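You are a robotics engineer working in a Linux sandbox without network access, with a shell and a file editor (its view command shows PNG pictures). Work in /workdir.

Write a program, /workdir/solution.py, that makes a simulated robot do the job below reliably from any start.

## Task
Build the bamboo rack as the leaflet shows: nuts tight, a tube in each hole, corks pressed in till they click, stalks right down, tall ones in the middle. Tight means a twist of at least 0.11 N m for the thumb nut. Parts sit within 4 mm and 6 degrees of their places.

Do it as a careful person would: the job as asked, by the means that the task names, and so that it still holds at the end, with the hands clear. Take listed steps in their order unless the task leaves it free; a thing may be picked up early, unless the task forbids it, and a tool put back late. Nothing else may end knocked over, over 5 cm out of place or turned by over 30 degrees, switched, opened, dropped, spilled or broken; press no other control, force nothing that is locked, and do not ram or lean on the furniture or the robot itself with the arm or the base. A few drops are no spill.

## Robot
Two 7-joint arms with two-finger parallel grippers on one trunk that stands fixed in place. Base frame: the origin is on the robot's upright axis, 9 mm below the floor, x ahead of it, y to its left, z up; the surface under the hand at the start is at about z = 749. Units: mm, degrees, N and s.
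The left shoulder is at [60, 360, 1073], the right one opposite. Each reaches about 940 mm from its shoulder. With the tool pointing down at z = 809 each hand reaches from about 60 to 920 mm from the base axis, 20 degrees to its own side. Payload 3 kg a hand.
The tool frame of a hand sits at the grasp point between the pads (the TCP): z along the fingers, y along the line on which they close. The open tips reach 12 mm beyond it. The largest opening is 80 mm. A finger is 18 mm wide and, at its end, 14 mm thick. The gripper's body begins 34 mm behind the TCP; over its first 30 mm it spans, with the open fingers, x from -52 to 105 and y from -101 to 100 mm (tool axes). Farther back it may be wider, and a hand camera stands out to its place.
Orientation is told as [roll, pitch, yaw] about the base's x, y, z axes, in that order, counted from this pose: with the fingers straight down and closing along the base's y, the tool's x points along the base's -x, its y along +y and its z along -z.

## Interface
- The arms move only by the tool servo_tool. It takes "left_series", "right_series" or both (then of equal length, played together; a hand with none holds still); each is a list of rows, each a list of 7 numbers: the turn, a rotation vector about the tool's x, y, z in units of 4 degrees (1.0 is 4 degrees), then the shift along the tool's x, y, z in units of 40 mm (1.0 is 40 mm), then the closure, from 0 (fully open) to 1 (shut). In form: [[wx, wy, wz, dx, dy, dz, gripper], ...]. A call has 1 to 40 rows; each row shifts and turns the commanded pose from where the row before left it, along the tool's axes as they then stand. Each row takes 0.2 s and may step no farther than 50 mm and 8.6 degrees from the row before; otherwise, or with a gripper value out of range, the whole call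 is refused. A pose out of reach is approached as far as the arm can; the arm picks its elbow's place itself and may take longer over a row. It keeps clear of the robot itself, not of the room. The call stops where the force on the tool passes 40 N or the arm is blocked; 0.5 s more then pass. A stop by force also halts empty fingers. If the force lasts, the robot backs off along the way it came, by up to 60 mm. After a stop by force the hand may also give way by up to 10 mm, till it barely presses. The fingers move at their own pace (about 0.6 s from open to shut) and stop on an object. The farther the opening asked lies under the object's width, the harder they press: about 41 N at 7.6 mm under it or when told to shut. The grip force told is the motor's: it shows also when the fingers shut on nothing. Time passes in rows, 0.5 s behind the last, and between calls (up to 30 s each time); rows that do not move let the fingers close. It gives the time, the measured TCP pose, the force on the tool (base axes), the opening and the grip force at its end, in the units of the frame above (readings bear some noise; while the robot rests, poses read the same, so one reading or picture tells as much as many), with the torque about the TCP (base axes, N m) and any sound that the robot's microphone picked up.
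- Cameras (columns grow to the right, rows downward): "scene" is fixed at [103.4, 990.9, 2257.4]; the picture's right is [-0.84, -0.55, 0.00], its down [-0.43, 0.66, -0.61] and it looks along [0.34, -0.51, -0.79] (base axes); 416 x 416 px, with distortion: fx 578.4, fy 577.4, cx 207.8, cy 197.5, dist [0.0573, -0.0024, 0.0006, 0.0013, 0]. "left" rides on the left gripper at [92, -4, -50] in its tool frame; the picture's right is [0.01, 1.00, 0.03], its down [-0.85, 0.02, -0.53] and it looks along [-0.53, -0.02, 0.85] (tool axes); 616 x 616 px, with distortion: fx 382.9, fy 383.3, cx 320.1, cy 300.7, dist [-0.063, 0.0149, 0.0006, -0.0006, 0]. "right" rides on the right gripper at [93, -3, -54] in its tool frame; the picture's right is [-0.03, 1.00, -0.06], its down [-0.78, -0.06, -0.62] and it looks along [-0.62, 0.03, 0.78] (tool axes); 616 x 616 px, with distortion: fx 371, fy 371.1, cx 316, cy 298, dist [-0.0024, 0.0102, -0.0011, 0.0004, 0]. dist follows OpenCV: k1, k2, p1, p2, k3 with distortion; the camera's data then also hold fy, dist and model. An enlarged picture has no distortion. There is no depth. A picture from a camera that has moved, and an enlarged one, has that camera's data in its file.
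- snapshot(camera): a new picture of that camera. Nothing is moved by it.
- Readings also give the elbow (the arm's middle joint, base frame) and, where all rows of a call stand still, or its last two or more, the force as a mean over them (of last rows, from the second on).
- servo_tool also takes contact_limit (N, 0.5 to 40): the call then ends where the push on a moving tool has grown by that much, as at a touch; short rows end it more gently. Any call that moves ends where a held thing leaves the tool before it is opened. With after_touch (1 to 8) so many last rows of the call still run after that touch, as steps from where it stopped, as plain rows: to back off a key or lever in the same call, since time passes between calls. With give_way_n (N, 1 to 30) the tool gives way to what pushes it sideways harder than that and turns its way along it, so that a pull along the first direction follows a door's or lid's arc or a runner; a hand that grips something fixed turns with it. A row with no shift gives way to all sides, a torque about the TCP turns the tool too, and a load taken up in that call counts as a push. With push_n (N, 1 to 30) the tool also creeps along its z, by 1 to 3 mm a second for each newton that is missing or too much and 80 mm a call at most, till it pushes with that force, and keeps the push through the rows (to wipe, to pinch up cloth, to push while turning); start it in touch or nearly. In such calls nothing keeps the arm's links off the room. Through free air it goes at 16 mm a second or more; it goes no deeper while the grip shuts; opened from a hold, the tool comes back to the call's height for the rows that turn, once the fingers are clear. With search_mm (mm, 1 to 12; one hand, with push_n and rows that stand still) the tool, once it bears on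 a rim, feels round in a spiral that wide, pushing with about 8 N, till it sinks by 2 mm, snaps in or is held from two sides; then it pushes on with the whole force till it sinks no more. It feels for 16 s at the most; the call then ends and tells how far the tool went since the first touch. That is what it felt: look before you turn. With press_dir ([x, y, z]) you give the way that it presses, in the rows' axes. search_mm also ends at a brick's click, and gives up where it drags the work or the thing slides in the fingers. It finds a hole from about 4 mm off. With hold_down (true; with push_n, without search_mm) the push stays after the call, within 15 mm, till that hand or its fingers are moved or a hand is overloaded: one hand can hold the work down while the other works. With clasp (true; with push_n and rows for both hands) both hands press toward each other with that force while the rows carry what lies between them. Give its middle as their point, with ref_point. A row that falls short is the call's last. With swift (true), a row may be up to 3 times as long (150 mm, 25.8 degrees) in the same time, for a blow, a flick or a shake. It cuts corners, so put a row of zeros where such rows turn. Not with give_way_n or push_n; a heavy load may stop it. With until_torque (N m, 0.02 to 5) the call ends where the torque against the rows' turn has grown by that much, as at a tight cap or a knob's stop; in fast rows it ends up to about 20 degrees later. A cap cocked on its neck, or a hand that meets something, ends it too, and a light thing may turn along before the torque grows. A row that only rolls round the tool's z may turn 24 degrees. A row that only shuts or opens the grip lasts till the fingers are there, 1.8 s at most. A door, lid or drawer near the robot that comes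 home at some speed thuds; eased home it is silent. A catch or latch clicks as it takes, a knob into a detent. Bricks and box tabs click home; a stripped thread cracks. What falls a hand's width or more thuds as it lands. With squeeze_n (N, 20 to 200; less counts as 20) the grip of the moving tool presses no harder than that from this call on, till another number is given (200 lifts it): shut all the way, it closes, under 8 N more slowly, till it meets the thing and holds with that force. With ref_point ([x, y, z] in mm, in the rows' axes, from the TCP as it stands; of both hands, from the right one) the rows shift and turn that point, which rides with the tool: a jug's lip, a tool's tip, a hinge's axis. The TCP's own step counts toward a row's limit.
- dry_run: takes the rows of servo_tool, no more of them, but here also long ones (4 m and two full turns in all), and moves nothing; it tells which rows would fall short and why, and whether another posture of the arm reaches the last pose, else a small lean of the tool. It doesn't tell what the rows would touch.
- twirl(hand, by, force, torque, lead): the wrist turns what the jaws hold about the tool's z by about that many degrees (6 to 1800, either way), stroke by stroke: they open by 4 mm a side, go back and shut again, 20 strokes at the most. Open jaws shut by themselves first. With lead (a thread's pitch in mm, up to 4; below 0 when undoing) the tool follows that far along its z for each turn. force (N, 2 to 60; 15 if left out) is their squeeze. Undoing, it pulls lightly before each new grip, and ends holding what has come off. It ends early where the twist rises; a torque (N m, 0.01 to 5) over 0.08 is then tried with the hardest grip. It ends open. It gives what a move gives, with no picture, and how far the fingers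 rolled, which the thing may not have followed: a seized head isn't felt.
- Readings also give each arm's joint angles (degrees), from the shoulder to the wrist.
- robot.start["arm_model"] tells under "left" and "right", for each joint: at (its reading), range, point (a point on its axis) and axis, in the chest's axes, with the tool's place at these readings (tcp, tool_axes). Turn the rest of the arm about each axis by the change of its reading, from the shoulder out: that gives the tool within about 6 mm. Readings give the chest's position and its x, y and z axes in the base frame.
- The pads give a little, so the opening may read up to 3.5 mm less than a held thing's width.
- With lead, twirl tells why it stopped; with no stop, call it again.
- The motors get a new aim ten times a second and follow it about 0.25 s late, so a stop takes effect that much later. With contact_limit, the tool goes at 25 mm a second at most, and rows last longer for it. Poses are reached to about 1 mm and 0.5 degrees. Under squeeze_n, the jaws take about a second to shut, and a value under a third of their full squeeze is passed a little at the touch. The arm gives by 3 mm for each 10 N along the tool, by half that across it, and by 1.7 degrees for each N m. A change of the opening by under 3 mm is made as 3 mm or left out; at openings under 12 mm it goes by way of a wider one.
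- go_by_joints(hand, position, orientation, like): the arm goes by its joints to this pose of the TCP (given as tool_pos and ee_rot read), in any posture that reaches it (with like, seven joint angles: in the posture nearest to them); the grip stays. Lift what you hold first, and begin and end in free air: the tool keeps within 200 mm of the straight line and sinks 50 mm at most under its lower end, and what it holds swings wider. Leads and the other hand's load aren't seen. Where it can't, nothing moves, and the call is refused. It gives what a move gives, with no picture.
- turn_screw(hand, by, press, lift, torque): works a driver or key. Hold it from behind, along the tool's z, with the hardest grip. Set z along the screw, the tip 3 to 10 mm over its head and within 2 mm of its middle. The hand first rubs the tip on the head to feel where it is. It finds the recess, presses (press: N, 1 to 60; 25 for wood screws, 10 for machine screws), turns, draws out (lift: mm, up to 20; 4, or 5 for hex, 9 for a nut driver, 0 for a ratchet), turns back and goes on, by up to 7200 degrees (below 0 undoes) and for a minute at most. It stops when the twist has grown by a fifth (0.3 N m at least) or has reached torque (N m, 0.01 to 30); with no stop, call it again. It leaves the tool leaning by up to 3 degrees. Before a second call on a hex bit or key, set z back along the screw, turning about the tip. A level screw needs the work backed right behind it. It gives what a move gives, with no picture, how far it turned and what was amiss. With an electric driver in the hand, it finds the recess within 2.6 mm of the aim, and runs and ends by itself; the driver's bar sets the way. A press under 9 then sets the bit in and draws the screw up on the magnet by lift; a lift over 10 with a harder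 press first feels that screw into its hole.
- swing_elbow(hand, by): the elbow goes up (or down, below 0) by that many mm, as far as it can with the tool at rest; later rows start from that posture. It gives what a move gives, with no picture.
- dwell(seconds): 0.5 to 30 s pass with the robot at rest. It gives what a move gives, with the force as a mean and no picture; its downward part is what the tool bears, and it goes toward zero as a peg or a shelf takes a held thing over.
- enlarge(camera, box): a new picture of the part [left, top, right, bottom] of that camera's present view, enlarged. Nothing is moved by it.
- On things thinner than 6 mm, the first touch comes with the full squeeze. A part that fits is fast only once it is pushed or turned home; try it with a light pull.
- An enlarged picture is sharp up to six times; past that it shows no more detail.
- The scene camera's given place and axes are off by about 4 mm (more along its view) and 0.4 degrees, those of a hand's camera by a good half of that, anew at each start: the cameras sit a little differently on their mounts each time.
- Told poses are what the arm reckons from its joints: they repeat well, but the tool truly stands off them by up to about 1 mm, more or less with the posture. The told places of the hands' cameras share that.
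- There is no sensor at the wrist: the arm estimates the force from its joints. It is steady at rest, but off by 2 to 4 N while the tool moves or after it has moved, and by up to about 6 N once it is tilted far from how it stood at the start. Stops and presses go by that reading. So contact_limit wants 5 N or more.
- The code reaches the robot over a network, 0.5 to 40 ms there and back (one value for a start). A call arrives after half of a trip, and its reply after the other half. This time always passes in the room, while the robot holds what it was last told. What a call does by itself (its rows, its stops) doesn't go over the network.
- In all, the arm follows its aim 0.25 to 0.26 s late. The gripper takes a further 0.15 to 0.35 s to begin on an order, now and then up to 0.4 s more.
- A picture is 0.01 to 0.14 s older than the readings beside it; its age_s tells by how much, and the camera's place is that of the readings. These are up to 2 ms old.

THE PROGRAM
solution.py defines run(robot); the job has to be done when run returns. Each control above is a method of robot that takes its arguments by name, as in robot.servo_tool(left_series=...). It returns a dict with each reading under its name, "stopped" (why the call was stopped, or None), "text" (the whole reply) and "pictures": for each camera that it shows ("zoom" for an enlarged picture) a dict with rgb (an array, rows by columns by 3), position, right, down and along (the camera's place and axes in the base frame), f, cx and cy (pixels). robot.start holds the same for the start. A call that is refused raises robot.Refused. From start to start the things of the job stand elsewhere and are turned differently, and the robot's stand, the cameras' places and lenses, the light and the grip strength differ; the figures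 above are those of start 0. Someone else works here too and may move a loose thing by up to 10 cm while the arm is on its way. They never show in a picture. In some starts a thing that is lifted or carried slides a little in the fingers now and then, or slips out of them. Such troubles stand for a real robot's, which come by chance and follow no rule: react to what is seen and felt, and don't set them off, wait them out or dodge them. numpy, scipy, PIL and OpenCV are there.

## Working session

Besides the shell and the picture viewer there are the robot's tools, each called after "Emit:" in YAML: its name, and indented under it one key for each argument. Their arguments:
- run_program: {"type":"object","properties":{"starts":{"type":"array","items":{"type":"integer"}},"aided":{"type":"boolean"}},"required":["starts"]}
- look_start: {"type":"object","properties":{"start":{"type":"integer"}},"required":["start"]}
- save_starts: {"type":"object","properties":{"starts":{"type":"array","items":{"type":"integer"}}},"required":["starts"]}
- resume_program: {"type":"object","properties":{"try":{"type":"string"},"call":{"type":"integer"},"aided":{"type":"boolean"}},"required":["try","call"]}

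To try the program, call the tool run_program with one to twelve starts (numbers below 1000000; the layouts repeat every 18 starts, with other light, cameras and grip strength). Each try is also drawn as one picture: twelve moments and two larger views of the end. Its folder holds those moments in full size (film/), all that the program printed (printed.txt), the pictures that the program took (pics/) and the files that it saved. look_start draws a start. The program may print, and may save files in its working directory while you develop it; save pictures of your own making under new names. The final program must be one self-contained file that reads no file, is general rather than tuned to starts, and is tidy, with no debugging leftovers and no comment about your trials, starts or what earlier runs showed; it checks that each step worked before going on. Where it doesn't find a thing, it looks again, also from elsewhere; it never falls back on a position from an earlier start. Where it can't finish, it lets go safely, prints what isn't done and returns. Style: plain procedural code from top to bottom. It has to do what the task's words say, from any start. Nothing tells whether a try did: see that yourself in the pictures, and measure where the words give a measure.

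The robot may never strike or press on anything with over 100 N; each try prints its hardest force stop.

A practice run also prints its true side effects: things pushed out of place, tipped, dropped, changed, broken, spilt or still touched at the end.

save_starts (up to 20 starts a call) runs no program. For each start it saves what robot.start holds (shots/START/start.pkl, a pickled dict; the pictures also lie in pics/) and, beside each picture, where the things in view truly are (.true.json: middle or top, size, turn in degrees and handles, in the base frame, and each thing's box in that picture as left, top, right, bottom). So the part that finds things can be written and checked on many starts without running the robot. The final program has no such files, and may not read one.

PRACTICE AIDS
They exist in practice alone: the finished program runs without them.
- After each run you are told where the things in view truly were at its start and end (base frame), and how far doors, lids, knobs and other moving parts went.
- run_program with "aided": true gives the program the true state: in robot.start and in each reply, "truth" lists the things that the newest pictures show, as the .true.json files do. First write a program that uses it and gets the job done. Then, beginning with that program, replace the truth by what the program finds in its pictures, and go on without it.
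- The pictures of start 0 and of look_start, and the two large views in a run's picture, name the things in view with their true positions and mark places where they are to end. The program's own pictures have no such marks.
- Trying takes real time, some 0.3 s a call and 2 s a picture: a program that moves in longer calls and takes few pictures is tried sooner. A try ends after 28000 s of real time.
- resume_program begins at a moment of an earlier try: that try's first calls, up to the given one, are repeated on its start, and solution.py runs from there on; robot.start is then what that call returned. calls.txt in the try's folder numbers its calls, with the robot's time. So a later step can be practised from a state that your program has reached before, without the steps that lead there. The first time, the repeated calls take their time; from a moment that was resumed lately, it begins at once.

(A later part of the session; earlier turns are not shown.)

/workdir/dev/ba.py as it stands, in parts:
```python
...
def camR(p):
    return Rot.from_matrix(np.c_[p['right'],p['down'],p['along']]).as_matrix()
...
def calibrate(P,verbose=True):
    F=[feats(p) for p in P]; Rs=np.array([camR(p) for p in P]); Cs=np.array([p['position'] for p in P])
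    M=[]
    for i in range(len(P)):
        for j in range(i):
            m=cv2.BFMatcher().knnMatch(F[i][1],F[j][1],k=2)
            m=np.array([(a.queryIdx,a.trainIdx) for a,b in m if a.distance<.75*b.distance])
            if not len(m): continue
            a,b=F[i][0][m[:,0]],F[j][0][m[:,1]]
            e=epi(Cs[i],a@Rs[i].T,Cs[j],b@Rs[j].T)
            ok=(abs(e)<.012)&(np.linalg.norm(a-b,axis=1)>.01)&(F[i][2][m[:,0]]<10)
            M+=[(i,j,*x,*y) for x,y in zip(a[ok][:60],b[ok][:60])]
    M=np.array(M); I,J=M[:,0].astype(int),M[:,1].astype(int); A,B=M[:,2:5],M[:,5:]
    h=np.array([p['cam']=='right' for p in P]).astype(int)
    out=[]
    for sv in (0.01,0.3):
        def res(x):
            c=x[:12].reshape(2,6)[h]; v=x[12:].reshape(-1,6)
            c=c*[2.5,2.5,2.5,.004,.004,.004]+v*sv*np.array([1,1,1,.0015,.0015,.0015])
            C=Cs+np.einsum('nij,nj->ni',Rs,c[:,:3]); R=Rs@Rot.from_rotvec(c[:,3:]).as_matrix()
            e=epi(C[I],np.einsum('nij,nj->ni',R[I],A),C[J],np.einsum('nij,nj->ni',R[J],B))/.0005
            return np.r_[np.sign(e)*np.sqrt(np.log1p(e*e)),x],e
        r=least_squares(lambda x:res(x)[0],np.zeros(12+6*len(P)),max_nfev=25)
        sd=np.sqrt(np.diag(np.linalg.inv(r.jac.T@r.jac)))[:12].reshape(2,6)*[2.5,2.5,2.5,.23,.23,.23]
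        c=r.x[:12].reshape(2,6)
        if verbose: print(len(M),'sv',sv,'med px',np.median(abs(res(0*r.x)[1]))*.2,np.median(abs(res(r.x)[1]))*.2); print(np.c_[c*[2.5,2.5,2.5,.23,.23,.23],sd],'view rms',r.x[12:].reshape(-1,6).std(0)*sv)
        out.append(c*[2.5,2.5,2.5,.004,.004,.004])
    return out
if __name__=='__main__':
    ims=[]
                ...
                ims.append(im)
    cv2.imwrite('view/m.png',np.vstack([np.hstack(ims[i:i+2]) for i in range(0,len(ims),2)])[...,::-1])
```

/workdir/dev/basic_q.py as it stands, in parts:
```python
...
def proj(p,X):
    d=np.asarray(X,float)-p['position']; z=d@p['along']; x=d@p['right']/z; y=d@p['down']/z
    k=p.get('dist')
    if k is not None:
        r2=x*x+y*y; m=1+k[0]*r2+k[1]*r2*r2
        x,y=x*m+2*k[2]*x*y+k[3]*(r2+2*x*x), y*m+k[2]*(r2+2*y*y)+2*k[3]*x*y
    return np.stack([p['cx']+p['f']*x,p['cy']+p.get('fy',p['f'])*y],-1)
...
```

Emit:
run_program:
  starts: [0,1,2,3,4,5,6,7,8,9,10,11]
  aided: true

```text
start 0: the program ran to its end; ended at 131 s after 129 calls; force stops 0; side effects: none; picture: runs/007_start0/film.png
truly, at the start (base frame, mm): rack base middle [686.0, 72.0, 795.0], turned -23.0 degrees; brass sleeve middle [567.0, 346.0, 774.0], turned 100.0 degrees; brass sleeve middle [654.0, 416.0, 782.0], turned 37.0 degrees; tube rail middle [719.0, 314.0, 771.0], turned 80.0 degrees; glass tube middle [783.0, 453.0, 806.0], turned 14.0 degrees; glass tube middle [862.0, 408.0, 806.0], turned -32.0 degrees; glass tube middle [846.0, 302.0, 806.0], turned 81.0 degrees; glass tube middle [759.0, 270.0, 806.0], turned 90.0 degrees; short bamboo stalk middle [793.0, -134.0, 764.0], turned -43.0 degrees; tall bamboo stalk middle [653.0, -131.0, 764.0], turned 40.0 degrees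; tall bamboo stalk middle [792.0, -384.0, 764.0], turned 69.0 degrees; short bamboo stalk middle [796.0, -275.0, 847.0], turned 99.0 degrees; thumb nut middle [618.0, -114.0, 756.0], turned -15.0 degrees; thumb nut middle [645.0, -285.0, 763.0], turned -169.0 degrees; cork middle [698.0, -149.0, 767.0], turned -20.0 degrees; cork middle [669.0, -249.0, 767.0], turned 90.0 degrees
truly, at the end (base frame, mm): rack base middle [686.0, 72.0, 795.0], turned -23.0 degrees; brass sleeve middle [567.0, 346.0, 774.0], turned 100.0 degrees; brass sleeve middle [654.0, 416.0, 782.0], turned 37.0 degrees; tube rail middle [719.0, 314.0, 771.0], turned 80.0 degrees; glass tube middle [783.0, 453.0, 806.0], turned 14.0 degrees; glass tube middle [862.0, 408.0, 806.0], turned -32.0 degrees; glass tube middle [846.0, 302.0, 806.0], turned 81.0 degrees; glass tube middle [759.0, 270.0, 806.0], turned 90.0 degrees; short bamboo stalk middle [793.0, -134.0, 764.0], turned -43.0 degrees; tall bamboo stalk middle [653.0, -131.0, 764.0], turned 40.0 degrees; tall bamboo stalk middle [792.0, -384.0, 764.0], turned 69.0 degrees; short bamboo stalk middle [796.0, -275.0, 847.0], turned 99.0 degrees; thumb nut middle [618.0, -114.0, 756.0], turned -15.0 degrees; thumb nut middle [645.0, -285.0, 763.0], turned -169.0 degrees; cork middle [698.0, -149.0, 767.0], turned -20.0 degrees; cork middle [669.0, -249.0, 767.0], turned 90.0 degrees

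start 1: the program ran to its end; ended at 44 s after 33 calls; force stops 0; side effects: none; picture: runs/007_start1/film.png
truly, at the start (base frame, mm): rack base middle [726.0, 21.0, 794.0], turned -17.0 degrees; brass sleeve middle [731.0, 337.0, 781.0], turned -82.0 degrees; brass sleeve middle [606.0, 292.0, 781.0], turned -79.0 degrees; tube rail middle [687.0, 350.0, 770.0], turned -96.0 degrees; glass tube middle [761.0, 460.0, 805.0], turned 20.0 degrees; glass tube middle [753.0, 410.0, 805.0], turned 3.0 degrees; glass tube middle [852.0, 338.0, 797.0], turned -73.0 degrees; glass tube middle [741.0, 298.0, 805.0], turned 40.0 degrees; short bamboo stalk middle [801.0, -130.0, 760.0], turned 81.0 degrees; tall bamboo stalk middle [781.0, -248.0, 862.0], turned 90.0 degrees; tall bamboo stalk middle [832.0, -376.0, 763.0], turned -41.0 degrees; short bamboo stalk middle [792.0, -325.0, 846.0], turned 165.0 degrees; thumb nut middle [616.0, -136.0, 762.0], turned 158.0 degrees; thumb nut middle [609.0, -279.0, 762.0], turned -38.0 degrees; cork middle [683.0, -139.0, 766.0], turned 47.0 degrees; cork middle [695.0, -235.0, 766.0], turned 130.0 degrees
truly, at the end (base frame, mm): rack base middle [726.0, 21.0, 794.0], turned -17.0 degrees; brass sleeve middle [731.0, 337.0, 781.0], turned -82.0 degrees; brass sleeve middle [606.0, 292.0, 781.0], turned -79.0 degrees; tube rail middle [687.0, 350.0, 770.0], turned -96.0 degrees; glass tube middle [761.0, 460.0, 805.0], turned 20.0 degrees; glass tube middle [753.0, 410.0, 805.0], turned 3.0 degrees; glass tube middle [852.0, 338.0, 797.0], turned -73.0 degrees; glass tube middle [741.0, 298.0, 805.0], turned 40.0 degrees; short bamboo stalk middle [801.0, -130.0, 760.0], turned 81.0 degrees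; tall bamboo stalk middle [781.0, -248.0, 862.0], turned 90.0 degrees; tall bamboo stalk middle [832.0, -376.0, 763.0], turned -41.0 degrees; short bamboo stalk middle [792.0, -325.0, 846.0], turned 165.0 degrees; thumb nut middle [616.0, -136.0, 762.0], turned 158.0 degrees; thumb nut middle [609.0, -279.0, 762.0], turned -38.0 degrees; cork middle [683.0, -139.0, 766.0], turned 47.0 degrees; cork middle [695.0, -235.0, 766.0], turned 130.0 degrees

start 2: the program ran to its end; ended at 42 s after 33 calls; force stops 0; side effects: none; picture: runs/007_start2/film.png
truly, at the start (base frame, mm): rack base middle [732.0, -4.0, 789.0], turned -134.0 degrees; brass sleeve middle [693.0, 196.0, 775.0], turned 107.0 degrees; brass sleeve middle [786.0, 385.0, 775.0], turned -28.0 degrees; tube rail middle [812.0, 274.0, 765.0], turned -105.0 degrees; glass tube middle [931.0, 437.0, 756.0], turned 166.0 degrees; glass tube middle [960.0, 319.0, 800.0], turned 46.0 degrees; glass tube middle [890.0, 221.0, 800.0], turned -30.0 degrees; glass tube middle [837.0, 159.0, 800.0], turned 106.0 degrees; short bamboo stalk middle [768.0, -240.0, 841.0], turned -109.0 degrees; tall bamboo stalk middle [672.0, -221.0, 757.0], turned 39.0 degrees; tall bamboo stalk middle [711.0, -463.0, 758.0], turned -161.0 degrees; short bamboo stalk middle [745.0, -408.0, 841.0], turned -13.0 degrees; thumb nut middle [594.0, -285.0, 757.0], turned 38.0 degrees; thumb nut middle [534.0, -331.0, 749.0], turned -17.0 degrees; cork middle [727.0, -257.0, 761.0], turned 168.0 degrees; cork middle [661.0, -274.0, 761.0], turned 68.0 degrees
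truly, at the end (base frame, mm): rack base middle [732.0, -4.0, 789.0], turned -134.0 degrees; brass sleeve middle [693.0, 196.0, 775.0], turned 107.0 degrees; brass sleeve middle [786.0, 385.0, 775.0], turned -28.0 degrees; tube rail middle [812.0, 274.0, 765.0], turned -105.0 degrees; glass tube middle [931.0, 437.0, 756.0], turned 166.0 degrees; glass tube middle [960.0, 319.0, 800.0], turned 46.0 degrees; glass tube middle [890.0, 221.0, 800.0], turned -30.0 degrees; glass tube middle [837.0, 159.0, 800.0], turned 106.0 degrees; short bamboo stalk middle [768.0, -240.0, 841.0], turned -109.0 degrees; tall bamboo stalk middle [672.0, -221.0, 757.0], turned 39.0 degrees; tall bamboo stalk middle [711.0, -463.0, 758.0], turned -161.0 degrees; short bamboo stalk middle [745.0, -408.0, 841.0], turned -13.0 degrees; thumb nut middle [594.0, -285.0, 757.0], turned 38.0 degrees; thumb nut middle [534.0, -331.0, 749.0], turned -17.0 degrees; cork middle [727.0, -257.0, 761.0], turned 168.0 degrees; cork middle [661.0, -274.0, 761.0], turned 68.0 degrees

start 3: the program ran to its end; ended at 44 s after 33 calls; force stops 0; side effects: none; picture: runs/007_start3/film.png
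truly, at the start (base frame, mm): rack base middle [650.0, 34.0, 791.0], turned 57.0 degrees; brass sleeve middle [864.0, 223.0, 771.0], turned -62.0 degrees; brass sleeve middle [816.0, 333.0, 779.0], turned -172.0 degrees; tube rail middle [685.0, 382.0, 769.0], turned 91.0 degrees; glass tube middle [754.0, 498.0, 802.0], turned 140.0 degrees; glass tube middle [831.0, 425.0, 795.0], turned 128.0 degrees; glass tube middle [818.0, 369.0, 802.0], turned -151.0 degrees; glass tube middle [779.0, 233.0, 795.0], turned -76.0 degrees; short bamboo stalk middle [783.0, -115.0, 840.0], turned -135.0 degrees; tall bamboo stalk middle [818.0, -241.0, 856.0], turned -165.0 degrees; tall bamboo stalk middle [819.0, -361.0, 763.0], turned -104.0 degrees; short bamboo stalk middle [780.0, -200.0, 840.0], turned -1.0 degrees; thumb nut middle [584.0, -123.0, 754.0], turned -97.0 degrees; thumb nut middle [610.0, -237.0, 762.0], turned 56.0 degrees; cork middle [663.0, -140.0, 765.0], turned 168.0 degrees; cork middle [711.0, -176.0, 765.0], turned -152.0 degrees
truly, at the end (base frame, mm): rack base middle [650.0, 34.0, 791.0], turned 57.0 degrees; brass sleeve middle [864.0, 223.0, 771.0], turned -62.0 degrees; brass sleeve middle [816.0, 333.0, 779.0], turned -172.0 degrees; tube rail middle [685.0, 382.0, 769.0], turned 91.0 degrees; glass tube middle [754.0, 498.0, 802.0], turned 140.0 degrees; glass tube middle [831.0, 425.0, 795.0], turned 128.0 degrees; glass tube middle [818.0, 369.0, 802.0], turned -151.0 degrees; glass tube middle [779.0, 233.0, 795.0], turned -76.0 degrees; short bamboo stalk middle [783.0, -115.0, 840.0], turned -135.0 degrees; tall bamboo stalk middle [818.0, -241.0, 856.0], turned -165.0 degrees; tall bamboo stalk middle [819.0, -361.0, 763.0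], turned -104.0 degrees; short bamboo stalk middle [780.0, -200.0, 840.0], turned -1.0 degrees; thumb nut middle [584.0, -123.0, 754.0], turned -97.0 degrees; thumb nut middle [610.0, -237.0, 762.0], turned 56.0 degrees; cork middle [663.0, -140.0, 765.0], turned 168.0 degrees; cork middle [711.0, -176.0, 765.0], turned -152.0 degrees

start 4: the program ran to its end; ended at 43 s after 33 calls; force stops 0; side effects: none; picture: runs/007_start4/film.png
truly, at the start (base frame, mm): rack base middle [701.0, 97.0, 776.0], turned 151.0 degrees; brass sleeve middle [570.0, 253.0, 756.0], turned -124.0 degrees; brass sleeve middle [736.0, 347.0, 763.0], turned -30.0 degrees; tube rail middle [701.0, 414.0, 753.0], turned 84.0 degrees; glass tube middle [791.0, 575.0, 745.0], turned 1.0 degrees; glass tube middle [860.0, 429.0, 779.0], turned -23.0 degrees; glass tube middle [783.0, 370.0, 787.0], turned -161.0 degrees; glass tube middle [817.0, 206.0, 745.0], turned 0.0 degrees; short bamboo stalk middle [826.0, -69.0, 746.0], turned 119.0 degrees; tall bamboo stalk middle [786.0, -143.0, 750.0], turned -123.0 degrees; tall bamboo stalk middle [843.0, -298.0, 746.0], turned -30.0 degrees; short bamboo stalk middle [748.0, -186.0, 750.0], turned 65.0 degrees; thumb nut middle [580.0, -77.0, 738.0], turned 169.0 degrees; thumb nut middle [627.0, -209.0, 746.0], turned -129.0 degrees; cork middle [656.0, -72.0, 742.0], turned 12.0 degrees; cork middle [703.0, -183.0, 749.0], turned -92.0 degrees
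truly, at the end (base frame, mm): rack base middle [701.0, 97.0, 776.0], turned 151.0 degrees; brass sleeve middle [570.0, 253.0, 756.0], turned -124.0 degrees; brass sleeve middle [736.0, 347.0, 763.0], turned -30.0 degrees; tube rail middle [701.0, 414.0, 753.0], turned 84.0 degrees; glass tube middle [791.0, 575.0, 745.0], turned 1.0 degrees; glass tube middle [860.0, 429.0, 779.0], turned -23.0 degrees; glass tube middle [783.0, 370.0, 787.0], turned -161.0 degrees; glass tube middle [817.0, 206.0, 745.0], turned 0.0 degrees; short bamboo stalk middle [826.0, -69.0, 746.0], turned 119.0 degrees; tall bamboo stalk middle [786.0, -143.0, 750.0], turned -123.0 degrees; tall bamboo stalk middle [843.0, -298.0, 746.0], turned -30.0 degrees; short bamboo stalk middle [748.0, -186.0, 750.0], turned 65.0 degrees; thumb nut middle [580.0, -77.0, 738.0], turned 169.0 degrees; thumb nut middle [627.0, -209.0, 746.0], turned -129.0 degrees; cork middle [656.0, -72.0, 742.0], turned 12.0 degrees; cork middle [703.0, -183.0, 749.0], turned -92.0 degrees

start 5: the program ran to its end; ended at 43 s after 33 calls; force stops 0; side effects: none; picture: runs/007_start5/film.png
truly, at the start (base frame, mm): rack base middle [743.0, 208.0, 781.0], turned -62.0 degrees; brass sleeve middle [708.0, 503.0, 768.0], turned 7.0 degrees; brass sleeve middle [540.0, 405.0, 768.0], turned 169.0 degrees; tube rail middle [650.0, 494.0, 759.0], turned -92.0 degrees; glass tube middle [859.0, 592.0, 750.0], turned 87.0 degrees; glass tube middle [735.0, 519.0, 792.0], turned 61.0 degrees; glass tube middle [819.0, 537.0, 784.0], turned 44.0 degrees; glass tube middle [831.0, 475.0, 784.0], turned 1.0 degrees; short bamboo stalk middle [846.0, -55.0, 752.0], turned -151.0 degrees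; tall bamboo stalk middle [831.0, -127.0, 846.0], turned 30.0 degrees; tall bamboo stalk middle [828.0, -243.0, 846.0], turned 62.0 degrees; short bamboo stalk middle [811.0, -195.0, 830.0], turned -112.0 degrees; thumb nut middle [685.0, -35.0, 751.0], turned -138.0 degrees; thumb nut middle [675.0, -181.0, 751.0], turned 30.0 degrees; cork middle [775.0, -50.0, 755.0], turned 95.0 degrees; cork middle [772.0, -102.0, 755.0], turned 60.0 degrees
truly, at the end (base frame, mm): rack base middle [743.0, 208.0, 781.0], turned -62.0 degrees; brass sleeve middle [708.0, 503.0, 768.0], turned 7.0 degrees; brass sleeve middle [540.0, 405.0, 768.0], turned 169.0 degrees; tube rail middle [650.0, 494.0, 759.0], turned -92.0 degrees; glass tube middle [859.0, 592.0, 750.0], turned 87.0 degrees; glass tube middle [735.0, 519.0, 792.0], turned 61.0 degrees; glass tube middle [819.0, 537.0, 784.0], turned 44.0 degrees; glass tube middle [831.0, 475.0, 784.0], turned 1.0 degrees; short bamboo stalk middle [846.0, -55.0, 752.0], turned -151.0 degrees; tall bamboo stalk middle [831.0, -127.0, 846.0], turned 30.0 degrees; tall bamboo stalk middle [828.0, -243.0, 846.0], turned 62.0 degrees; short bamboo stalk middle [811.0, -195.0, 830.0], turned -112.0 degrees; thumb nut middle [685.0, -35.0, 751.0], turned -138.0 degrees; thumb nut middle [675.0, -181.0, 751.0], turned 30.0 degrees; cork middle [775.0, -50.0, 755.0], turned 95.0 degrees; cork middle [772.0, -102.0, 755.0], turned 60.0 degrees

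start 6: the program ran to its end; ended at 43 s after 33 calls; force stops 0; side effects: none; picture: runs/007_start6/film.png
truly, at the start (base frame, mm): rack base middle [717.0, -61.0, 778.0], turned 21.0 degrees; brass sleeve middle [600.0, 94.0, 756.0], turned 40.0 degrees; brass sleeve middle [586.0, 225.0, 764.0], turned 32.0 degrees; tube rail middle [701.0, 250.0, 754.0], turned -96.0 degrees; glass tube middle [868.0, 381.0, 781.0], turned -170.0 degrees; glass tube middle [794.0, 271.0, 789.0], turned -88.0 degrees; glass tube middle [832.0, 210.0, 789.0], turned 162.0 degrees; glass tube middle [877.0, 99.0, 781.0], turned -38.0 degrees; short bamboo stalk middle [791.0, -225.0, 746.0], turned 160.0 degrees; tall bamboo stalk middle [772.0, -367.0, 847.0], turned 121.0 degrees; tall bamboo stalk middle [832.0, -501.0, 742.0], turned 94.0 degrees; short bamboo stalk middle [809.0, -313.0, 830.0], turned 71.0 degrees; thumb nut middle [623.0, -277.0, 746.0], turned -119.0 degrees; thumb nut middle [593.0, -348.0, 746.0], turned 128.0 degrees; cork middle [739.0, -227.0, 750.0], turned 42.0 degrees; cork middle [688.0, -312.0, 750.0], turned 155.0 degrees
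truly, at the end (base frame, mm): rack base middle [717.0, -61.0, 778.0], turned 21.0 degrees; brass sleeve middle [600.0, 94.0, 756.0], turned 40.0 degrees; brass sleeve middle [586.0, 225.0, 764.0], turned 32.0 degrees; tube rail middle [701.0, 250.0, 754.0], turned -96.0 degrees; glass tube middle [868.0, 381.0, 781.0], turned -170.0 degrees; glass tube middle [794.0, 271.0, 789.0], turned -88.0 degrees; glass tube middle [832.0, 210.0, 789.0], turned 162.0 degrees; glass tube middle [877.0, 99.0, 781.0], turned -38.0 degrees; short bamboo stalk middle [791.0, -225.0, 746.0], turned 160.0 degrees; tall bamboo stalk middle [772.0, -367.0, 847.0], turned 121.0 degrees; tall bamboo stalk middle [832.0, -501.0, 742.0], turned 94.0 degrees; short bamboo stalk middle [809.0, -313.0, 830.0], turned 71.0 degrees; thumb nut middle [623.0, -277.0, 746.0], turned -119.0 degrees; thumb nut middle [593.0, -348.0, 746.0], turned 128.0 degrees; cork middle [739.0, -227.0, 750.0], turned 42.0 degrees; cork middle [688.0, -312.0, 750.0], turned 155.0 degrees

start 7: the program ran to its end; ended at 42 s after 33 calls; force stops 0; side effects: none; picture: runs/007_start7/film.png
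truly, at the start (base frame, mm): rack base middle [630.0, 61.0, 789.0], turned 83.0 degrees; brass sleeve middle [783.0, 239.0, 767.0], turned -77.0 degrees; brass sleeve middle [602.0, 253.0, 775.0], turned 22.0 degrees; tube rail middle [610.0, 360.0, 765.0], turned -70.0 degrees; glass tube middle [750.0, 522.0, 792.0], turned 111.0 degrees; glass tube middle [698.0, 431.0, 800.0], turned -30.0 degrees; glass tube middle [763.0, 398.0, 800.0], turned 48.0 degrees; glass tube middle [776.0, 304.0, 800.0], turned 140.0 degrees; short bamboo stalk middle [803.0, -217.0, 841.0], turned 119.0 degrees; tall bamboo stalk middle [825.0, -164.0, 858.0], turned 38.0 degrees; tall bamboo stalk middle [920.0, -343.0, 754.0], turned 156.0 degrees; short bamboo stalk middle [843.0, -248.0, 841.0], turned 166.0 degrees; thumb nut middle [602.0, -159.0, 752.0], turned -88.0 degrees; thumb nut middle [644.0, -314.0, 757.0], turned -179.0 degrees; cork middle [687.0, -140.0, 761.0], turned -88.0 degrees; cork middle [756.0, -192.0, 761.0], turned -25.0 degrees
truly, at the end (base frame, mm): rack base middle [630.0, 61.0, 789.0], turned 83.0 degrees; brass sleeve middle [783.0, 239.0, 767.0], turned -77.0 degrees; brass sleeve middle [602.0, 253.0, 775.0], turned 22.0 degrees; tube rail middle [610.0, 360.0, 765.0], turned -70.0 degrees; glass tube middle [750.0, 522.0, 792.0], turned 111.0 degrees; glass tube middle [698.0, 431.0, 800.0], turned -30.0 degrees; glass tube middle [763.0, 398.0, 800.0], turned 48.0 degrees; glass tube middle [776.0, 304.0, 800.0], turned 140.0 degrees; short bamboo stalk middle [803.0, -217.0, 841.0], turned 119.0 degrees; tall bamboo stalk middle [825.0, -164.0, 858.0], turned 38.0 degrees; tall bamboo stalk middle [920.0, -343.0, 754.0], turned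 156.0 degrees; short bamboo stalk middle [843.0, -248.0, 841.0], turned 166.0 degrees; thumb nut middle [602.0, -159.0, 752.0], turned -88.0 degrees; thumb nut middle [644.0, -314.0, 757.0], turned -179.0 degrees; cork middle [687.0, -140.0, 761.0], turned -88.0 degrees; cork middle [756.0, -192.0, 761.0], turned -25.0 degrees

start 8: the program ran to its end; ended at 44 s after 33 calls; force stops 0; side effects: none; picture: runs/007_start8/film.png
truly, at the start (base frame, mm): rack base middle [717.0, 173.0, 780.0], turned -156.0 degrees; brass sleeve middle [570.0, 407.0, 767.0], turned 74.0 degrees; brass sleeve middle [541.0, 345.0, 759.0], turned -15.0 degrees; tube rail middle [673.0, 438.0, 756.0], turned -80.0 degrees; glass tube middle [779.0, 564.0, 791.0], turned 130.0 degrees; glass tube middle [717.0, 476.0, 791.0], turned -65.0 degrees; glass tube middle [813.0, 446.0, 791.0], turned 108.0 degrees; glass tube middle [831.0, 362.0, 791.0], turned 11.0 degrees; short bamboo stalk middle [797.0, -37.0, 750.0], turned -52.0 degrees; tall bamboo stalk middle [780.0, -162.0, 753.0], turned -87.0 degrees; tall bamboo stalk middle [811.0, -188.0, 847.0], turned -9.0 degrees; short bamboo stalk middle [817.0, -234.0, 830.0], turned 77.0 degrees; thumb nut middle [600.0, -99.0, 741.0], turned -60.0 degrees; thumb nut middle [660.0, -254.0, 749.0], turned 9.0 degrees; cork middle [705.0, -26.0, 745.0], turned -142.0 degrees; cork middle [731.0, -122.0, 753.0], turned -22.0 degrees
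truly, at the end (base frame, mm): rack base middle [717.0, 173.0, 780.0], turned -156.0 degrees; brass sleeve middle [570.0, 407.0, 767.0], turned 74.0 degrees; brass sleeve middle [541.0, 345.0, 759.0], turned -15.0 degrees; tube rail middle [673.0, 438.0, 756.0], turned -80.0 degrees; glass tube middle [779.0, 564.0, 791.0], turned 130.0 degrees; glass tube middle [717.0, 476.0, 791.0], turned -65.0 degrees; glass tube middle [813.0, 446.0, 791.0], turned 108.0 degrees; glass tube middle [831.0, 362.0, 791.0], turned 11.0 degrees; short bamboo stalk middle [797.0, -37.0, 750.0], turned -52.0 degrees; tall bamboo stalk middle [780.0, -162.0, 753.0], turned -87.0 degrees; tall bamboo stalk middle [811.0, -188.0, 847.0], turned -9.0 degrees; short bamboo stalk middle [817.0, -234.0, 830.0], turned 77.0 degrees; thumb nut middle [600.0, -99.0, 741.0], turned -60.0 degrees; thumb nut middle [660.0, -254.0, 749.0], turned 9.0 degrees; cork middle [705.0, -26.0, 745.0], turned -142.0 degrees; cork middle [731.0, -122.0, 753.0], turned -22.0 degrees

start 9: the program ran to its end; ended at 43 s after 33 calls; force stops 0; side effects: none; picture: runs/007_start9/film.png
truly, at the start (base frame, mm): rack base middle [713.0, -29.0, 794.0], turned 161.0 degrees; brass sleeve middle [856.0, 253.0, 781.0], turned 119.0 degrees; brass sleeve middle [647.0, 355.0, 781.0], turned 14.0 degrees; tube rail middle [734.0, 328.0, 771.0], turned -89.0 degrees; glass tube middle [859.0, 430.0, 805.0], turned -131.0 degrees; glass tube middle [855.0, 348.0, 805.0], turned -34.0 degrees; glass tube middle [793.0, 322.0, 805.0], turned -164.0 degrees; glass tube middle [867.0, 216.0, 805.0], turned -62.0 degrees; short bamboo stalk middle [781.0, -250.0, 845.0], turned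 116.0 degrees; tall bamboo stalk middle [755.0, -288.0, 768.0], turned -162.0 degrees; tall bamboo stalk middle [820.0, -429.0, 764.0], turned 82.0 degrees; short bamboo stalk middle [803.0, -344.0, 845.0], turned 56.0 degrees; thumb nut middle [623.0, -316.0, 763.0], turned -85.0 degrees; thumb nut middle [565.0, -376.0, 755.0], turned -14.0 degrees; cork middle [659.0, -249.0, 767.0], turned 1.0 degrees; cork middle [649.0, -354.0, 767.0], turned 162.0 degrees
truly, at the end (base frame, mm): rack base middle [713.0, -29.0, 794.0], turned 161.0 degrees; brass sleeve middle [856.0, 253.0, 781.0], turned 119.0 degrees; brass sleeve middle [647.0, 355.0, 781.0], turned 14.0 degrees; tube rail middle [734.0, 328.0, 771.0], turned -89.0 degrees; glass tube middle [859.0, 430.0, 805.0], turned -131.0 degrees; glass tube middle [855.0, 348.0, 805.0], turned -34.0 degrees; glass tube middle [793.0, 322.0, 805.0], turned -164.0 degrees; glass tube middle [867.0, 216.0, 805.0], turned -62.0 degrees; short bamboo stalk middle [781.0, -250.0, 845.0], turned 116.0 degrees; tall bamboo stalk middle [755.0, -288.0, 768.0], turned -162.0 degrees; tall bamboo stalk middle [820.0, -429.0, 764.0], turned 82.0 degrees; short bamboo stalk middle [803.0, -344.0, 845.0], turned 56.0 degrees; thumb nut middle [623.0, -316.0, 763.0], turned -85.0 degrees; thumb nut middle [565.0, -376.0, 755.0], turned -14.0 degrees; cork middle [659.0, -249.0, 767.0], turned 1.0 degrees; cork middle [649.0, -354.0, 767.0], turned 162.0 degrees

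start 10: the program ran to its end; ended at 44 s after 33 calls; force stops 0; side effects: none; picture: runs/007_start10/film.png
truly, at the start (base frame, mm): rack base middle [703.0, -41.0, 783.0], turned -140.0 degrees; brass sleeve middle [605.0, 370.0, 763.0], turned -162.0 degrees; brass sleeve middle [872.0, 124.0, 763.0], turned 173.0 degrees; tube rail middle [712.0, 238.0, 761.0], turned -103.0 degrees; glass tube middle [855.0, 357.0, 786.0], turned 94.0 degrees; glass tube middle [885.0, 272.0, 786.0], turned -60.0 degrees; glass tube middle [787.0, 190.0, 794.0], turned 141.0 degrees; glass tube middle [796.0, 104.0, 794.0], turned -148.0 degrees; short bamboo stalk middle [737.0, -274.0, 832.0], turned -139.0 degrees; tall bamboo stalk middle [739.0, -409.0, 847.0], turned -145.0 degrees; tall bamboo stalk middle [721.0, -494.0, 754.0], turned -56.0 degrees; short bamboo stalk middle [745.0, -351.0, 832.0], turned -64.0 degrees; thumb nut middle [550.0, -222.0, 746.0], turned 54.0 degrees; thumb nut middle [585.0, -357.0, 753.0], turned 54.0 degrees; cork middle [676.0, -285.0, 757.0], turned 75.0 degrees; cork middle [633.0, -354.0, 757.0], turned 74.0 degrees
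truly, at the end (base frame, mm): rack base middle [703.0, -41.0, 783.0], turned -140.0 degrees; brass sleeve middle [605.0, 370.0, 763.0], turned -162.0 degrees; brass sleeve middle [872.0, 124.0, 763.0], turned 173.0 degrees; tube rail middle [712.0, 238.0, 761.0], turned -103.0 degrees; glass tube middle [855.0, 357.0, 786.0], turned 94.0 degrees; glass tube middle [885.0, 272.0, 786.0], turned -60.0 degrees; glass tube middle [787.0, 190.0, 794.0], turned 141.0 degrees; glass tube middle [796.0, 104.0, 794.0], turned -148.0 degrees; short bamboo stalk middle [737.0, -274.0, 832.0], turned -139.0 degrees; tall bamboo stalk middle [739.0, -409.0, 847.0], turned -145.0 degrees; tall bamboo stalk middle [721.0, -494.0, 754.0], turned -56.0 degrees; short bamboo stalk middle [745.0, -351.0, 832.0], turned -64.0 degrees; thumb nut middle [550.0, -222.0, 746.0], turned 54.0 degrees; thumb nut middle [585.0, -357.0, 753.0], turned 54.0 degrees; cork middle [676.0, -285.0, 757.0], turned 75.0 degrees; cork middle [633.0, -354.0, 757.0], turned 74.0 degrees

start 11: the program ran to its end; ended at 43 s after 33 calls; force stops 0; side effects: none; picture: runs/007_start11/film.png
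truly, at the start (base frame, mm): rack base middle [770.0, 41.0, 785.0], turned 33.0 degrees; brass sleeve middle [589.0, 306.0, 763.0], turned -115.0 degrees; brass sleeve middle [819.0, 256.0, 771.0], turned 164.0 degrees; tube rail middle [725.0, 304.0, 761.0], turned 104.0 degrees; glass tube middle [821.0, 438.0, 796.0], turned 68.0 degrees; glass tube middle [855.0, 353.0, 796.0], turned -62.0 degrees; glass tube middle [886.0, 290.0, 796.0], turned 59.0 degrees; glass tube middle [894.0, 228.0, 796.0], turned -176.0 degrees; short bamboo stalk middle [835.0, -145.0, 755.0], turned -55.0 degrees; tall bamboo stalk middle [848.0, -234.0, 853.0], turned 34.0 degrees; tall bamboo stalk middle [864.0, -400.0, 754.0], turned 26.0 degrees; short bamboo stalk middle [868.0, -287.0, 836.0], turned -95.0 degrees; thumb nut middle [684.0, -180.0, 753.0], turned -104.0 degrees; thumb nut middle [672.0, -258.0, 753.0], turned -57.0 degrees; cork middle [728.0, -133.0, 757.0], turned -63.0 degrees; cork middle [710.0, -271.0, 757.0], turned 26.0 degrees
truly, at the end (base frame, mm): rack base middle [770.0, 41.0, 785.0], turned 33.0 degrees; brass sleeve middle [589.0, 306.0, 763.0], turned -115.0 degrees; brass sleeve middle [819.0, 256.0, 771.0], turned 164.0 degrees; tube rail middle [725.0, 304.0, 761.0], turned 104.0 degrees; glass tube middle [821.0, 438.0, 796.0], turned 68.0 degrees; glass tube middle [855.0, 353.0, 796.0], turned -62.0 degrees; glass tube middle [886.0, 290.0, 796.0], turned 59.0 degrees; glass tube middle [894.0, 228.0, 796.0], turned -176.0 degrees; short bamboo stalk middle [835.0, -145.0, 755.0], turned -55.0 degrees; tall bamboo stalk middle [848.0, -234.0, 853.0], turned 34.0 degrees; tall bamboo stalk middle [864.0, -400.0, 754.0], turned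 26.0 degrees; short bamboo stalk middle [868.0, -287.0, 836.0], turned -95.0 degrees; thumb nut middle [684.0, -180.0, 753.0], turned -104.0 degrees; thumb nut middle [672.0, -258.0, 753.0], turned -57.0 degrees; cork middle [728.0, -133.0, 757.0], turned -63.0 degrees; cork middle [710.0, -271.0, 757.0], turned 26.0 degrees
```

Emit:
run_program:
  starts: [12,13,14,15,16,17]
  aided: true

```text
start 12: the program ran to its end; ended at 43 s after 33 calls; force stops 0; side effects: none; picture: runs/008_start12/film.png
truly, at the start (base frame, mm): rack base middle [698.0, -84.0, 779.0], turned 14.0 degrees; brass sleeve middle [861.0, 158.0, 757.0], turned -50.0 degrees; brass sleeve middle [832.0, 301.0, 765.0], turned 21.0 degrees; tube rail middle [700.0, 252.0, 755.0], turned 89.0 degrees; glass tube middle [776.0, 369.0, 790.0], turned 107.0 degrees; glass tube middle [814.0, 237.0, 790.0], turned 23.0 degrees; glass tube middle [774.0, 210.0, 790.0], turned 42.0 degrees; glass tube middle [774.0, 113.0, 790.0], turned 3.0 degrees; short bamboo stalk middle [795.0, -214.0, 831.0], turned 87.0 degrees; tall bamboo stalk middle [812.0, -260.0, 848.0], turned -98.0 degrees; tall bamboo stalk middle [866.0, -435.0, 748.0], turned -24.0 degrees; short bamboo stalk middle [799.0, -341.0, 831.0], turned -144.0 degrees; thumb nut middle [616.0, -291.0, 747.0], turned -50.0 degrees; thumb nut middle [634.0, -405.0, 747.0], turned 93.0 degrees; cork middle [705.0, -241.0, 751.0], turned 66.0 degrees; cork middle [699.0, -314.0, 751.0], turned -23.0 degrees
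truly, at the end (base frame, mm): rack base middle [698.0, -84.0, 779.0], turned 14.0 degrees; brass sleeve middle [861.0, 158.0, 757.0], turned -50.0 degrees; brass sleeve middle [832.0, 301.0, 765.0], turned 21.0 degrees; tube rail middle [700.0, 252.0, 755.0], turned 89.0 degrees; glass tube middle [776.0, 369.0, 790.0], turned 107.0 degrees; glass tube middle [814.0, 237.0, 790.0], turned 23.0 degrees; glass tube middle [774.0, 210.0, 790.0], turned 42.0 degrees; glass tube middle [774.0, 113.0, 790.0], turned 3.0 degrees; short bamboo stalk middle [795.0, -214.0, 831.0], turned 87.0 degrees; tall bamboo stalk middle [812.0, -260.0, 848.0], turned -98.0 degrees; tall bamboo stalk middle [866.0, -435.0, 748.0], turned -24.0 degrees; short bamboo stalk middle [799.0, -341.0, 831.0], turned -144.0 degrees; thumb nut middle [616.0, -291.0, 747.0], turned -50.0 degrees; thumb nut middle [634.0, -405.0, 747.0], turned 93.0 degrees; cork middle [705.0, -241.0, 751.0], turned 66.0 degrees; cork middle [699.0, -314.0, 751.0], turned -23.0 degrees

start 13: the program ran to its end; ended at 43 s after 33 calls; force stops 0; side effects: none; picture: runs/008_start13/film.png
truly, at the start (base frame, mm): rack base middle [754.0, -42.0, 778.0], turned -58.0 degrees; brass sleeve middle [695.0, 401.0, 765.0], turned -18.0 degrees; brass sleeve middle [639.0, 384.0, 765.0], turned -58.0 degrees; tube rail middle [729.0, 305.0, 755.0], turned -100.0 degrees; glass tube middle [877.0, 384.0, 789.0], turned -32.0 degrees; glass tube middle [818.0, 320.0, 789.0], turned 140.0 degrees; glass tube middle [808.0, 262.0, 789.0], turned -68.0 degrees; glass tube middle [761.0, 184.0, 789.0], turned 170.0 degrees; short bamboo stalk middle [777.0, -206.0, 748.0], turned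 -103.0 degrees; tall bamboo stalk middle [821.0, -314.0, 749.0], turned -129.0 degrees; tall bamboo stalk middle [800.0, -465.0, 747.0], turned 129.0 degrees; short bamboo stalk middle [751.0, -405.0, 749.0], turned -1.0 degrees; thumb nut middle [594.0, -244.0, 748.0], turned 95.0 degrees; thumb nut middle [598.0, -348.0, 748.0], turned 112.0 degrees; cork middle [654.0, -295.0, 751.0], turned 13.0 degrees; cork middle [716.0, -320.0, 751.0], turned -71.0 degrees
truly, at the end (base frame, mm): rack base middle [754.0, -42.0, 778.0], turned -58.0 degrees; brass sleeve middle [695.0, 401.0, 765.0], turned -18.0 degrees; brass sleeve middle [639.0, 384.0, 765.0], turned -58.0 degrees; tube rail middle [729.0, 305.0, 755.0], turned -100.0 degrees; glass tube middle [877.0, 384.0, 789.0], turned -32.0 degrees; glass tube middle [818.0, 320.0, 789.0], turned 140.0 degrees; glass tube middle [808.0, 262.0, 789.0], turned -68.0 degrees; glass tube middle [761.0, 184.0, 789.0], turned 170.0 degrees; short bamboo stalk middle [777.0, -206.0, 748.0], turned -103.0 degrees; tall bamboo stalk middle [821.0, -314.0, 749.0], turned -129.0 degrees; tall bamboo stalk middle [800.0, -465.0, 747.0], turned 129.0 degrees; short bamboo stalk middle [751.0, -405.0, 749.0], turned -1.0 degrees; thumb nut middle [594.0, -244.0, 748.0], turned 95.0 degrees; thumb nut middle [598.0, -348.0, 748.0], turned 112.0 degrees; cork middle [654.0, -295.0, 751.0], turned 13.0 degrees; cork middle [716.0, -320.0, 751.0], turned -71.0 degrees

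start 14: the program ran to its end; ended at 43 s after 33 calls; force stops 0; side effects: none; picture: runs/008_start14/film.png
truly, at the start (base frame, mm): rack base middle [665.0, 19.0, 782.0], turned 145.0 degrees; brass sleeve middle [821.0, 210.0, 761.0], turned -77.0 degrees; brass sleeve middle [604.0, 170.0, 769.0], turned 85.0 degrees; tube rail middle [661.0, 290.0, 759.0], turned -88.0 degrees; glass tube middle [800.0, 456.0, 785.0], turned -144.0 degrees; glass tube middle [789.0, 341.0, 793.0], turned -16.0 degrees; glass tube middle [748.0, 264.0, 793.0], turned -151.0 degrees; glass tube middle [751.0, 204.0, 793.0], turned -178.0 degrees; short bamboo stalk middle [815.0, -181.0, 832.0], turned -67.0 degrees; tall bamboo stalk middle [860.0, -230.0, 756.0], turned -172.0 degrees; tall bamboo stalk middle [891.0, -367.0, 752.0], turned 112.0 degrees; short bamboo stalk middle [834.0, -273.0, 832.0], turned 4.0 degrees; thumb nut middle [619.0, -205.0, 751.0], turned 24.0 degrees; thumb nut middle [697.0, -335.0, 751.0], turned -2.0 degrees; cork middle [759.0, -138.0, 748.0], turned 93.0 degrees; cork middle [752.0, -244.0, 755.0], turned 68.0 degrees
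truly, at the end (base frame, mm): rack base middle [665.0, 19.0, 782.0], turned 145.0 degrees; brass sleeve middle [821.0, 210.0, 761.0], turned -77.0 degrees; brass sleeve middle [604.0, 170.0, 769.0], turned 85.0 degrees; tube rail middle [661.0, 290.0, 759.0], turned -88.0 degrees; glass tube middle [800.0, 456.0, 785.0], turned -144.0 degrees; glass tube middle [789.0, 341.0, 793.0], turned -16.0 degrees; glass tube middle [748.0, 264.0, 793.0], turned -151.0 degrees; glass tube middle [751.0, 204.0, 793.0], turned -178.0 degrees; short bamboo stalk middle [815.0, -181.0, 832.0], turned -67.0 degrees; tall bamboo stalk middle [860.0, -230.0, 756.0], turned -172.0 degrees; tall bamboo stalk middle [891.0, -367.0, 752.0], turned 112.0 degrees; short bamboo stalk middle [834.0, -273.0, 832.0], turned 4.0 degrees; thumb nut middle [619.0, -205.0, 751.0], turned 24.0 degrees; thumb nut middle [697.0, -335.0, 751.0], turned -2.0 degrees; cork middle [759.0, -138.0, 748.0], turned 93.0 degrees; cork middle [752.0, -244.0, 755.0], turned 68.0 degrees

start 15: the program ran to its end; ended at 44 s after 33 calls; force stops 0; side effects: none; picture: runs/008_start15/film.png
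truly, at the start (base frame, mm): rack base middle [752.0, 315.0, 782.0], turned 15.0 degrees; brass sleeve middle [496.0, 671.0, 769.0], turned 94.0 degrees; brass sleeve middle [532.0, 599.0, 769.0], turned -101.0 degrees; tube rail middle [629.0, 578.0, 759.0], turned 102.0 degrees; glass tube middle [663.0, 691.0, 793.0], turned -113.0 degrees; glass tube middle [752.0, 663.0, 793.0], turned -179.0 degrees; glass tube middle [678.0, 585.0, 793.0], turned -125.0 degrees; glass tube middle [801.0, 566.0, 785.0], turned 132.0 degrees; short bamboo stalk middle [804.0, 92.0, 752.0], turned 127.0 degrees; tall bamboo stalk middle [848.0, 33.0, 849.0], turned -129.0 degrees; tall bamboo stalk middle [888.0, -155.0, 752.0], turned 4.0 degrees; short bamboo stalk middle [852.0, -52.0, 833.0], turned -24.0 degrees; thumb nut middle [666.0, 32.0, 751.0], turned 97.0 degrees; thumb nut middle [675.0, -40.0, 751.0], turned 145.0 degrees; cork middle [743.0, 105.0, 747.0], turned 88.0 degrees; cork middle [727.0, -2.0, 755.0], turned -13.0 degrees
truly, at the end (base frame, mm): rack base middle [752.0, 315.0, 782.0], turned 15.0 degrees; brass sleeve middle [496.0, 671.0, 769.0], turned 94.0 degrees; brass sleeve middle [532.0, 599.0, 769.0], turned -101.0 degrees; tube rail middle [629.0, 578.0, 759.0], turned 102.0 degrees; glass tube middle [663.0, 691.0, 793.0], turned -113.0 degrees; glass tube middle [752.0, 663.0, 793.0], turned -179.0 degrees; glass tube middle [678.0, 585.0, 793.0], turned -125.0 degrees; glass tube middle [801.0, 566.0, 785.0], turned 132.0 degrees; short bamboo stalk middle [804.0, 92.0, 752.0], turned 127.0 degrees; tall bamboo stalk middle [848.0, 33.0, 849.0], turned -129.0 degrees; tall bamboo stalk middle [888.0, -155.0, 752.0], turned 4.0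 degrees; short bamboo stalk middle [852.0, -52.0, 833.0], turned -24.0 degrees; thumb nut middle [666.0, 32.0, 751.0], turned 97.0 degrees; thumb nut middle [675.0, -40.0, 751.0], turned 145.0 degrees; cork middle [743.0, 105.0, 747.0], turned 88.0 degrees; cork middle [727.0, -2.0, 755.0], turned -13.0 degrees

start 16: the program ran to its end; ended at 43 s after 33 calls; force stops 0; side effects: none; picture: runs/008_start16/film.png
truly, at the start (base frame, mm): rack base middle [684.0, 112.0, 787.0], turned 27.0 degrees; brass sleeve middle [784.0, 271.0, 766.0], turned -80.0 degrees; brass sleeve middle [718.0, 560.0, 773.0], turned 54.0 degrees; tube rail middle [683.0, 436.0, 763.0], turned -79.0 degrees; glass tube middle [811.0, 522.0, 798.0], turned -90.0 degrees; glass tube middle [884.0, 388.0, 776.0], turned 130.0 degrees; glass tube middle [775.0, 424.0, 798.0], turned 24.0 degrees; glass tube middle [853.0, 302.0, 790.0], turned 122.0 degrees; short bamboo stalk middle [766.0, -66.0, 756.0], turned 165.0 degrees; tall bamboo stalk middle [786.0, -164.0, 854.0], turned -63.0 degrees; tall bamboo stalk middle [797.0, -328.0, 754.0], turned 114.0 degrees; short bamboo stalk middle [782.0, -246.0, 838.0], turned 113.0 degrees; thumb nut middle [604.0, -128.0, 755.0], turned 37.0 degrees; thumb nut middle [568.0, -208.0, 748.0], turned -86.0 degrees; cork middle [641.0, -82.0, 759.0], turned -111.0 degrees; cork middle [742.0, -225.0, 759.0], turned 36.0 degrees
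truly, at the end (base frame, mm): rack base middle [684.0, 112.0, 787.0], turned 27.0 degrees; brass sleeve middle [784.0, 271.0, 766.0], turned -80.0 degrees; brass sleeve middle [718.0, 560.0, 773.0], turned 54.0 degrees; tube rail middle [683.0, 436.0, 763.0], turned -79.0 degrees; glass tube middle [811.0, 522.0, 798.0], turned -90.0 degrees; glass tube middle [884.0, 388.0, 776.0], turned 130.0 degrees; glass tube middle [775.0, 424.0, 798.0], turned 24.0 degrees; glass tube middle [853.0, 302.0, 790.0], turned 122.0 degrees; short bamboo stalk middle [766.0, -66.0, 756.0], turned 165.0 degrees; tall bamboo stalk middle [786.0, -164.0, 854.0], turned -63.0 degrees; tall bamboo stalk middle [797.0, -328.0, 754.0], turned 114.0 degrees; short bamboo stalk middle [782.0, -246.0, 838.0], turned 113.0 degrees; thumb nut middle [604.0, -128.0, 755.0], turned 37.0 degrees; thumb nut middle [568.0, -208.0, 748.0], turned -86.0 degrees; cork middle [641.0, -82.0, 759.0], turned -111.0 degrees; cork middle [742.0, -225.0, 759.0], turned 36.0 degrees

start 17: the program ran to its end; ended at 42 s after 33 calls; force stops 0; side effects: none; picture: runs/008_start17/film.png
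truly, at the start (base frame, mm): rack base middle [759.0, 17.0, 790.0], turned 16.0 degrees; brass sleeve middle [795.0, 460.0, 777.0], turned -60.0 degrees; brass sleeve middle [769.0, 202.0, 769.0], turned -158.0 degrees; tube rail middle [662.0, 331.0, 766.0], turned -107.0 degrees; glass tube middle [726.0, 463.0, 801.0], turned -30.0 degrees; glass tube middle [840.0, 346.0, 793.0], turned 36.0 degrees; glass tube middle [726.0, 268.0, 801.0], turned -172.0 degrees; glass tube middle [820.0, 203.0, 793.0], turned 2.0 degrees; short bamboo stalk middle [798.0, -136.0, 759.0], turned -167.0 degrees; tall bamboo stalk middle [833.0, -217.0, 858.0], turned 35.0 degrees; tall bamboo stalk middle [885.0, -366.0, 761.0], turned -96.0 degrees; short bamboo stalk middle [863.0, -308.0, 842.0], turned -23.0 degrees; thumb nut middle [635.0, -174.0, 758.0], turned 78.0 degrees; thumb nut middle [715.0, -281.0, 758.0], turned 33.0 degrees; cork middle [743.0, -177.0, 762.0], turned 81.0 degrees; cork middle [771.0, -236.0, 762.0], turned -174.0 degrees
truly, at the end (base frame, mm): rack base middle [759.0, 17.0, 790.0], turned 16.0 degrees; brass sleeve middle [795.0, 460.0, 777.0], turned -60.0 degrees; brass sleeve middle [769.0, 202.0, 769.0], turned -158.0 degrees; tube rail middle [662.0, 331.0, 766.0], turned -107.0 degrees; glass tube middle [726.0, 463.0, 801.0], turned -30.0 degrees; glass tube middle [840.0, 346.0, 793.0], turned 36.0 degrees; glass tube middle [726.0, 268.0, 801.0], turned -172.0 degrees; glass tube middle [820.0, 203.0, 793.0], turned 2.0 degrees; short bamboo stalk middle [798.0, -136.0, 759.0], turned -167.0 degrees; tall bamboo stalk middle [833.0, -217.0, 858.0], turned 35.0 degrees; tall bamboo stalk middle [885.0, -366.0, 761.0], turned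 -96.0 degrees; short bamboo stalk middle [863.0, -308.0, 842.0], turned -23.0 degrees; thumb nut middle [635.0, -174.0, 758.0], turned 78.0 degrees; thumb nut middle [715.0, -281.0, 758.0], turned 33.0 degrees; cork middle [743.0, -177.0, 762.0], turned 81.0 degrees; cork middle [771.0, -236.0, 762.0], turned -174.0 degrees
```

```bash
cd /workdir; mkdir -p data; for s in $(seq 0 17); do ln -sfn ../$(ls -d runs/00[78]_start$s) data/$s; done; cat > dev/geo.py <<'E'
import sys,os; sys.path.insert(0,'dev')
from ba import *
A=pickle.load(open('data/0/pics.pkl','rb'))
if not os.path.exists('data/0/cal.pkl'):
    P=[p for p in A if p['tag']!='geo']+[p for p in A if p['tag']=='geo' and 'box' not in p][::3]
    pickle.dump(calibrate(P)[1],open('data/0/cal.pkl','wb'))
c=pickle.load(open('data/0/cal.pkl','rb'))
def fix(p):
    x=c[int(p['cam']=='right')]; R=camR(p); q=dict(p); q['position']=p['position']+R@x[:3]; R=R@Rot.from_rotvec(x[3:]).as_matrix(); q['right'],q['down'],q['along']=R.T; return q
Z=[fix(p) for p in A if 'box' in p]; B=[fix(p) for p in pickle.load(open('runs/004_start0/pics.pkl','rb'))]
def rect(p,o,u,v,a0,a1,b0,b1,k,step):
    U,V=np.meshgrid(np.arange(a0,a1,1/k),np.arange(b1,b0,-1/k))
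    X=np.array(o)+U[...,None]*np.array(u)+V[...,None]*np.array(v)
    w=proj(p,X).astype(np.float32); im=cv2.remap(p['rgb'],w[...,0],w[...,1],cv2.INTER_CUBIC); g=im.copy()
    for a in range(a0,a1,step): cv2.line(g,(round((a-a0)*k),0),(round((a-a0)*k),9999),(255,0,255),1)
    for b in range(b0,b1,step): cv2.line(g,(0,round((b1-b)*k)),(9999,round((b1-b)*k)),(255,0,255),1)
    im=cv2.addWeighted(im,.7,g,.3,0)
    for a in range(a0,a1,step*2): cv2.putText(im,str(a),(round((a-a0)*k),12),0,.4,(255,255,255),1)
    for b in range(b0,b1,step*2): cv2.putText(im,str(b),(0,round((b1-b)*k)),0,.4,(255,255,255),1)
    return im
def side(p,o,*a):
    d=np.array(o)-p['position']; u=np.array([d[1],-d[0],0]); return rect(p,o,u/np.linalg.norm(u),[0,0,1],*a)
def pack(rows,out='view/m.png'):
    R=[]
    for r in rows:
        h=max(i.shape[0] for i in r); R.append(np.hstack([np.pad(i,((0,h-i.shape[0]),(0,4),(0,0))) for i in r]))
    w=max(i.shape[1] for i in R); cv2.imwrite(out,np.vstack([np.pad(i,((0,4),(0,w-i.shape[1]),(0,0))) for i in R])[...,::-1])
def uv(y): y=np.radians(y); return [np.cos(y),np.sin(y),0],[-np.sin(y),np.cos(y),0]
if __name__=='__main__':
    pack([[rect(Z[7],[686,72,766],*uv(-23),-140,140,-50,50,3.4,10),rect(Z[1],[719,314,776],*uv(80),-140,140,-30,30,3.4,10)],
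      [side(B[6],[669,-249,757],-20,20,-4,28,11,2),side(B[7],[645,-285,757],-14,14,-4,20,14,2),side(B[13],[567,346,749],-12,12,-6,56,9,2),side(Z[5],[759,270,757],-20,20,-10,110,5,5),side(B[10],[578,118,749],-15,15,0,100,6,5),side(Z[20],[796,-275,757],-40,40,-10,190,3.3,5),rect(Z[13],[792,-384,764],*uv(-21-90),-30,30,-115,115,3,5)],
      [rect(Z[16],[669,-249,778],*uv(0),-18,18,-18,18,9,2),rect(Z[16],[645,-285,770],*uv(0),-14,14,-14,14,11,2),rect(Z[10],[567,346,798.5],*uv(0),-10,10,-10,10,14,2),rect(Z[4],[759,270,856],*uv(0),-18,18,-18,18,9,2),rect(Z[1],[719,314,776],*uv(80),56,134,-24,24,7,2)]])
E
python3 dev/geo.py
```

```text
6147 sv 0.01 med px 0.7570041414391854 0.2185796776384387
[[-2.1  -0.78  0.52 -0.06  0.07  0.26  0.06  0.06  0.06  0.01  0.01  0.  ]
 [-2.14 -1.82  4.58  0.18 -0.14  0.19  0.06  0.07  0.05  0.01  0.01  0.  ]] view rms [0.01 0.01 0.   0.01 0.   0.  ]
6147 sv 0.3 med px 0.7570041414391854 0.14880343888930608
[[-1.7  -0.4   0.14 -0.03  0.06  0.2   0.17  0.23  0.29  0.02  0.02  0.02]
 [-2.03 -1.4   4.09  0.2  -0.14  0.16  0.17  0.25  0.25  0.02  0.02  0.02]] view rms [0.18 0.25 0.22 0.24 0.19 0.18]
```

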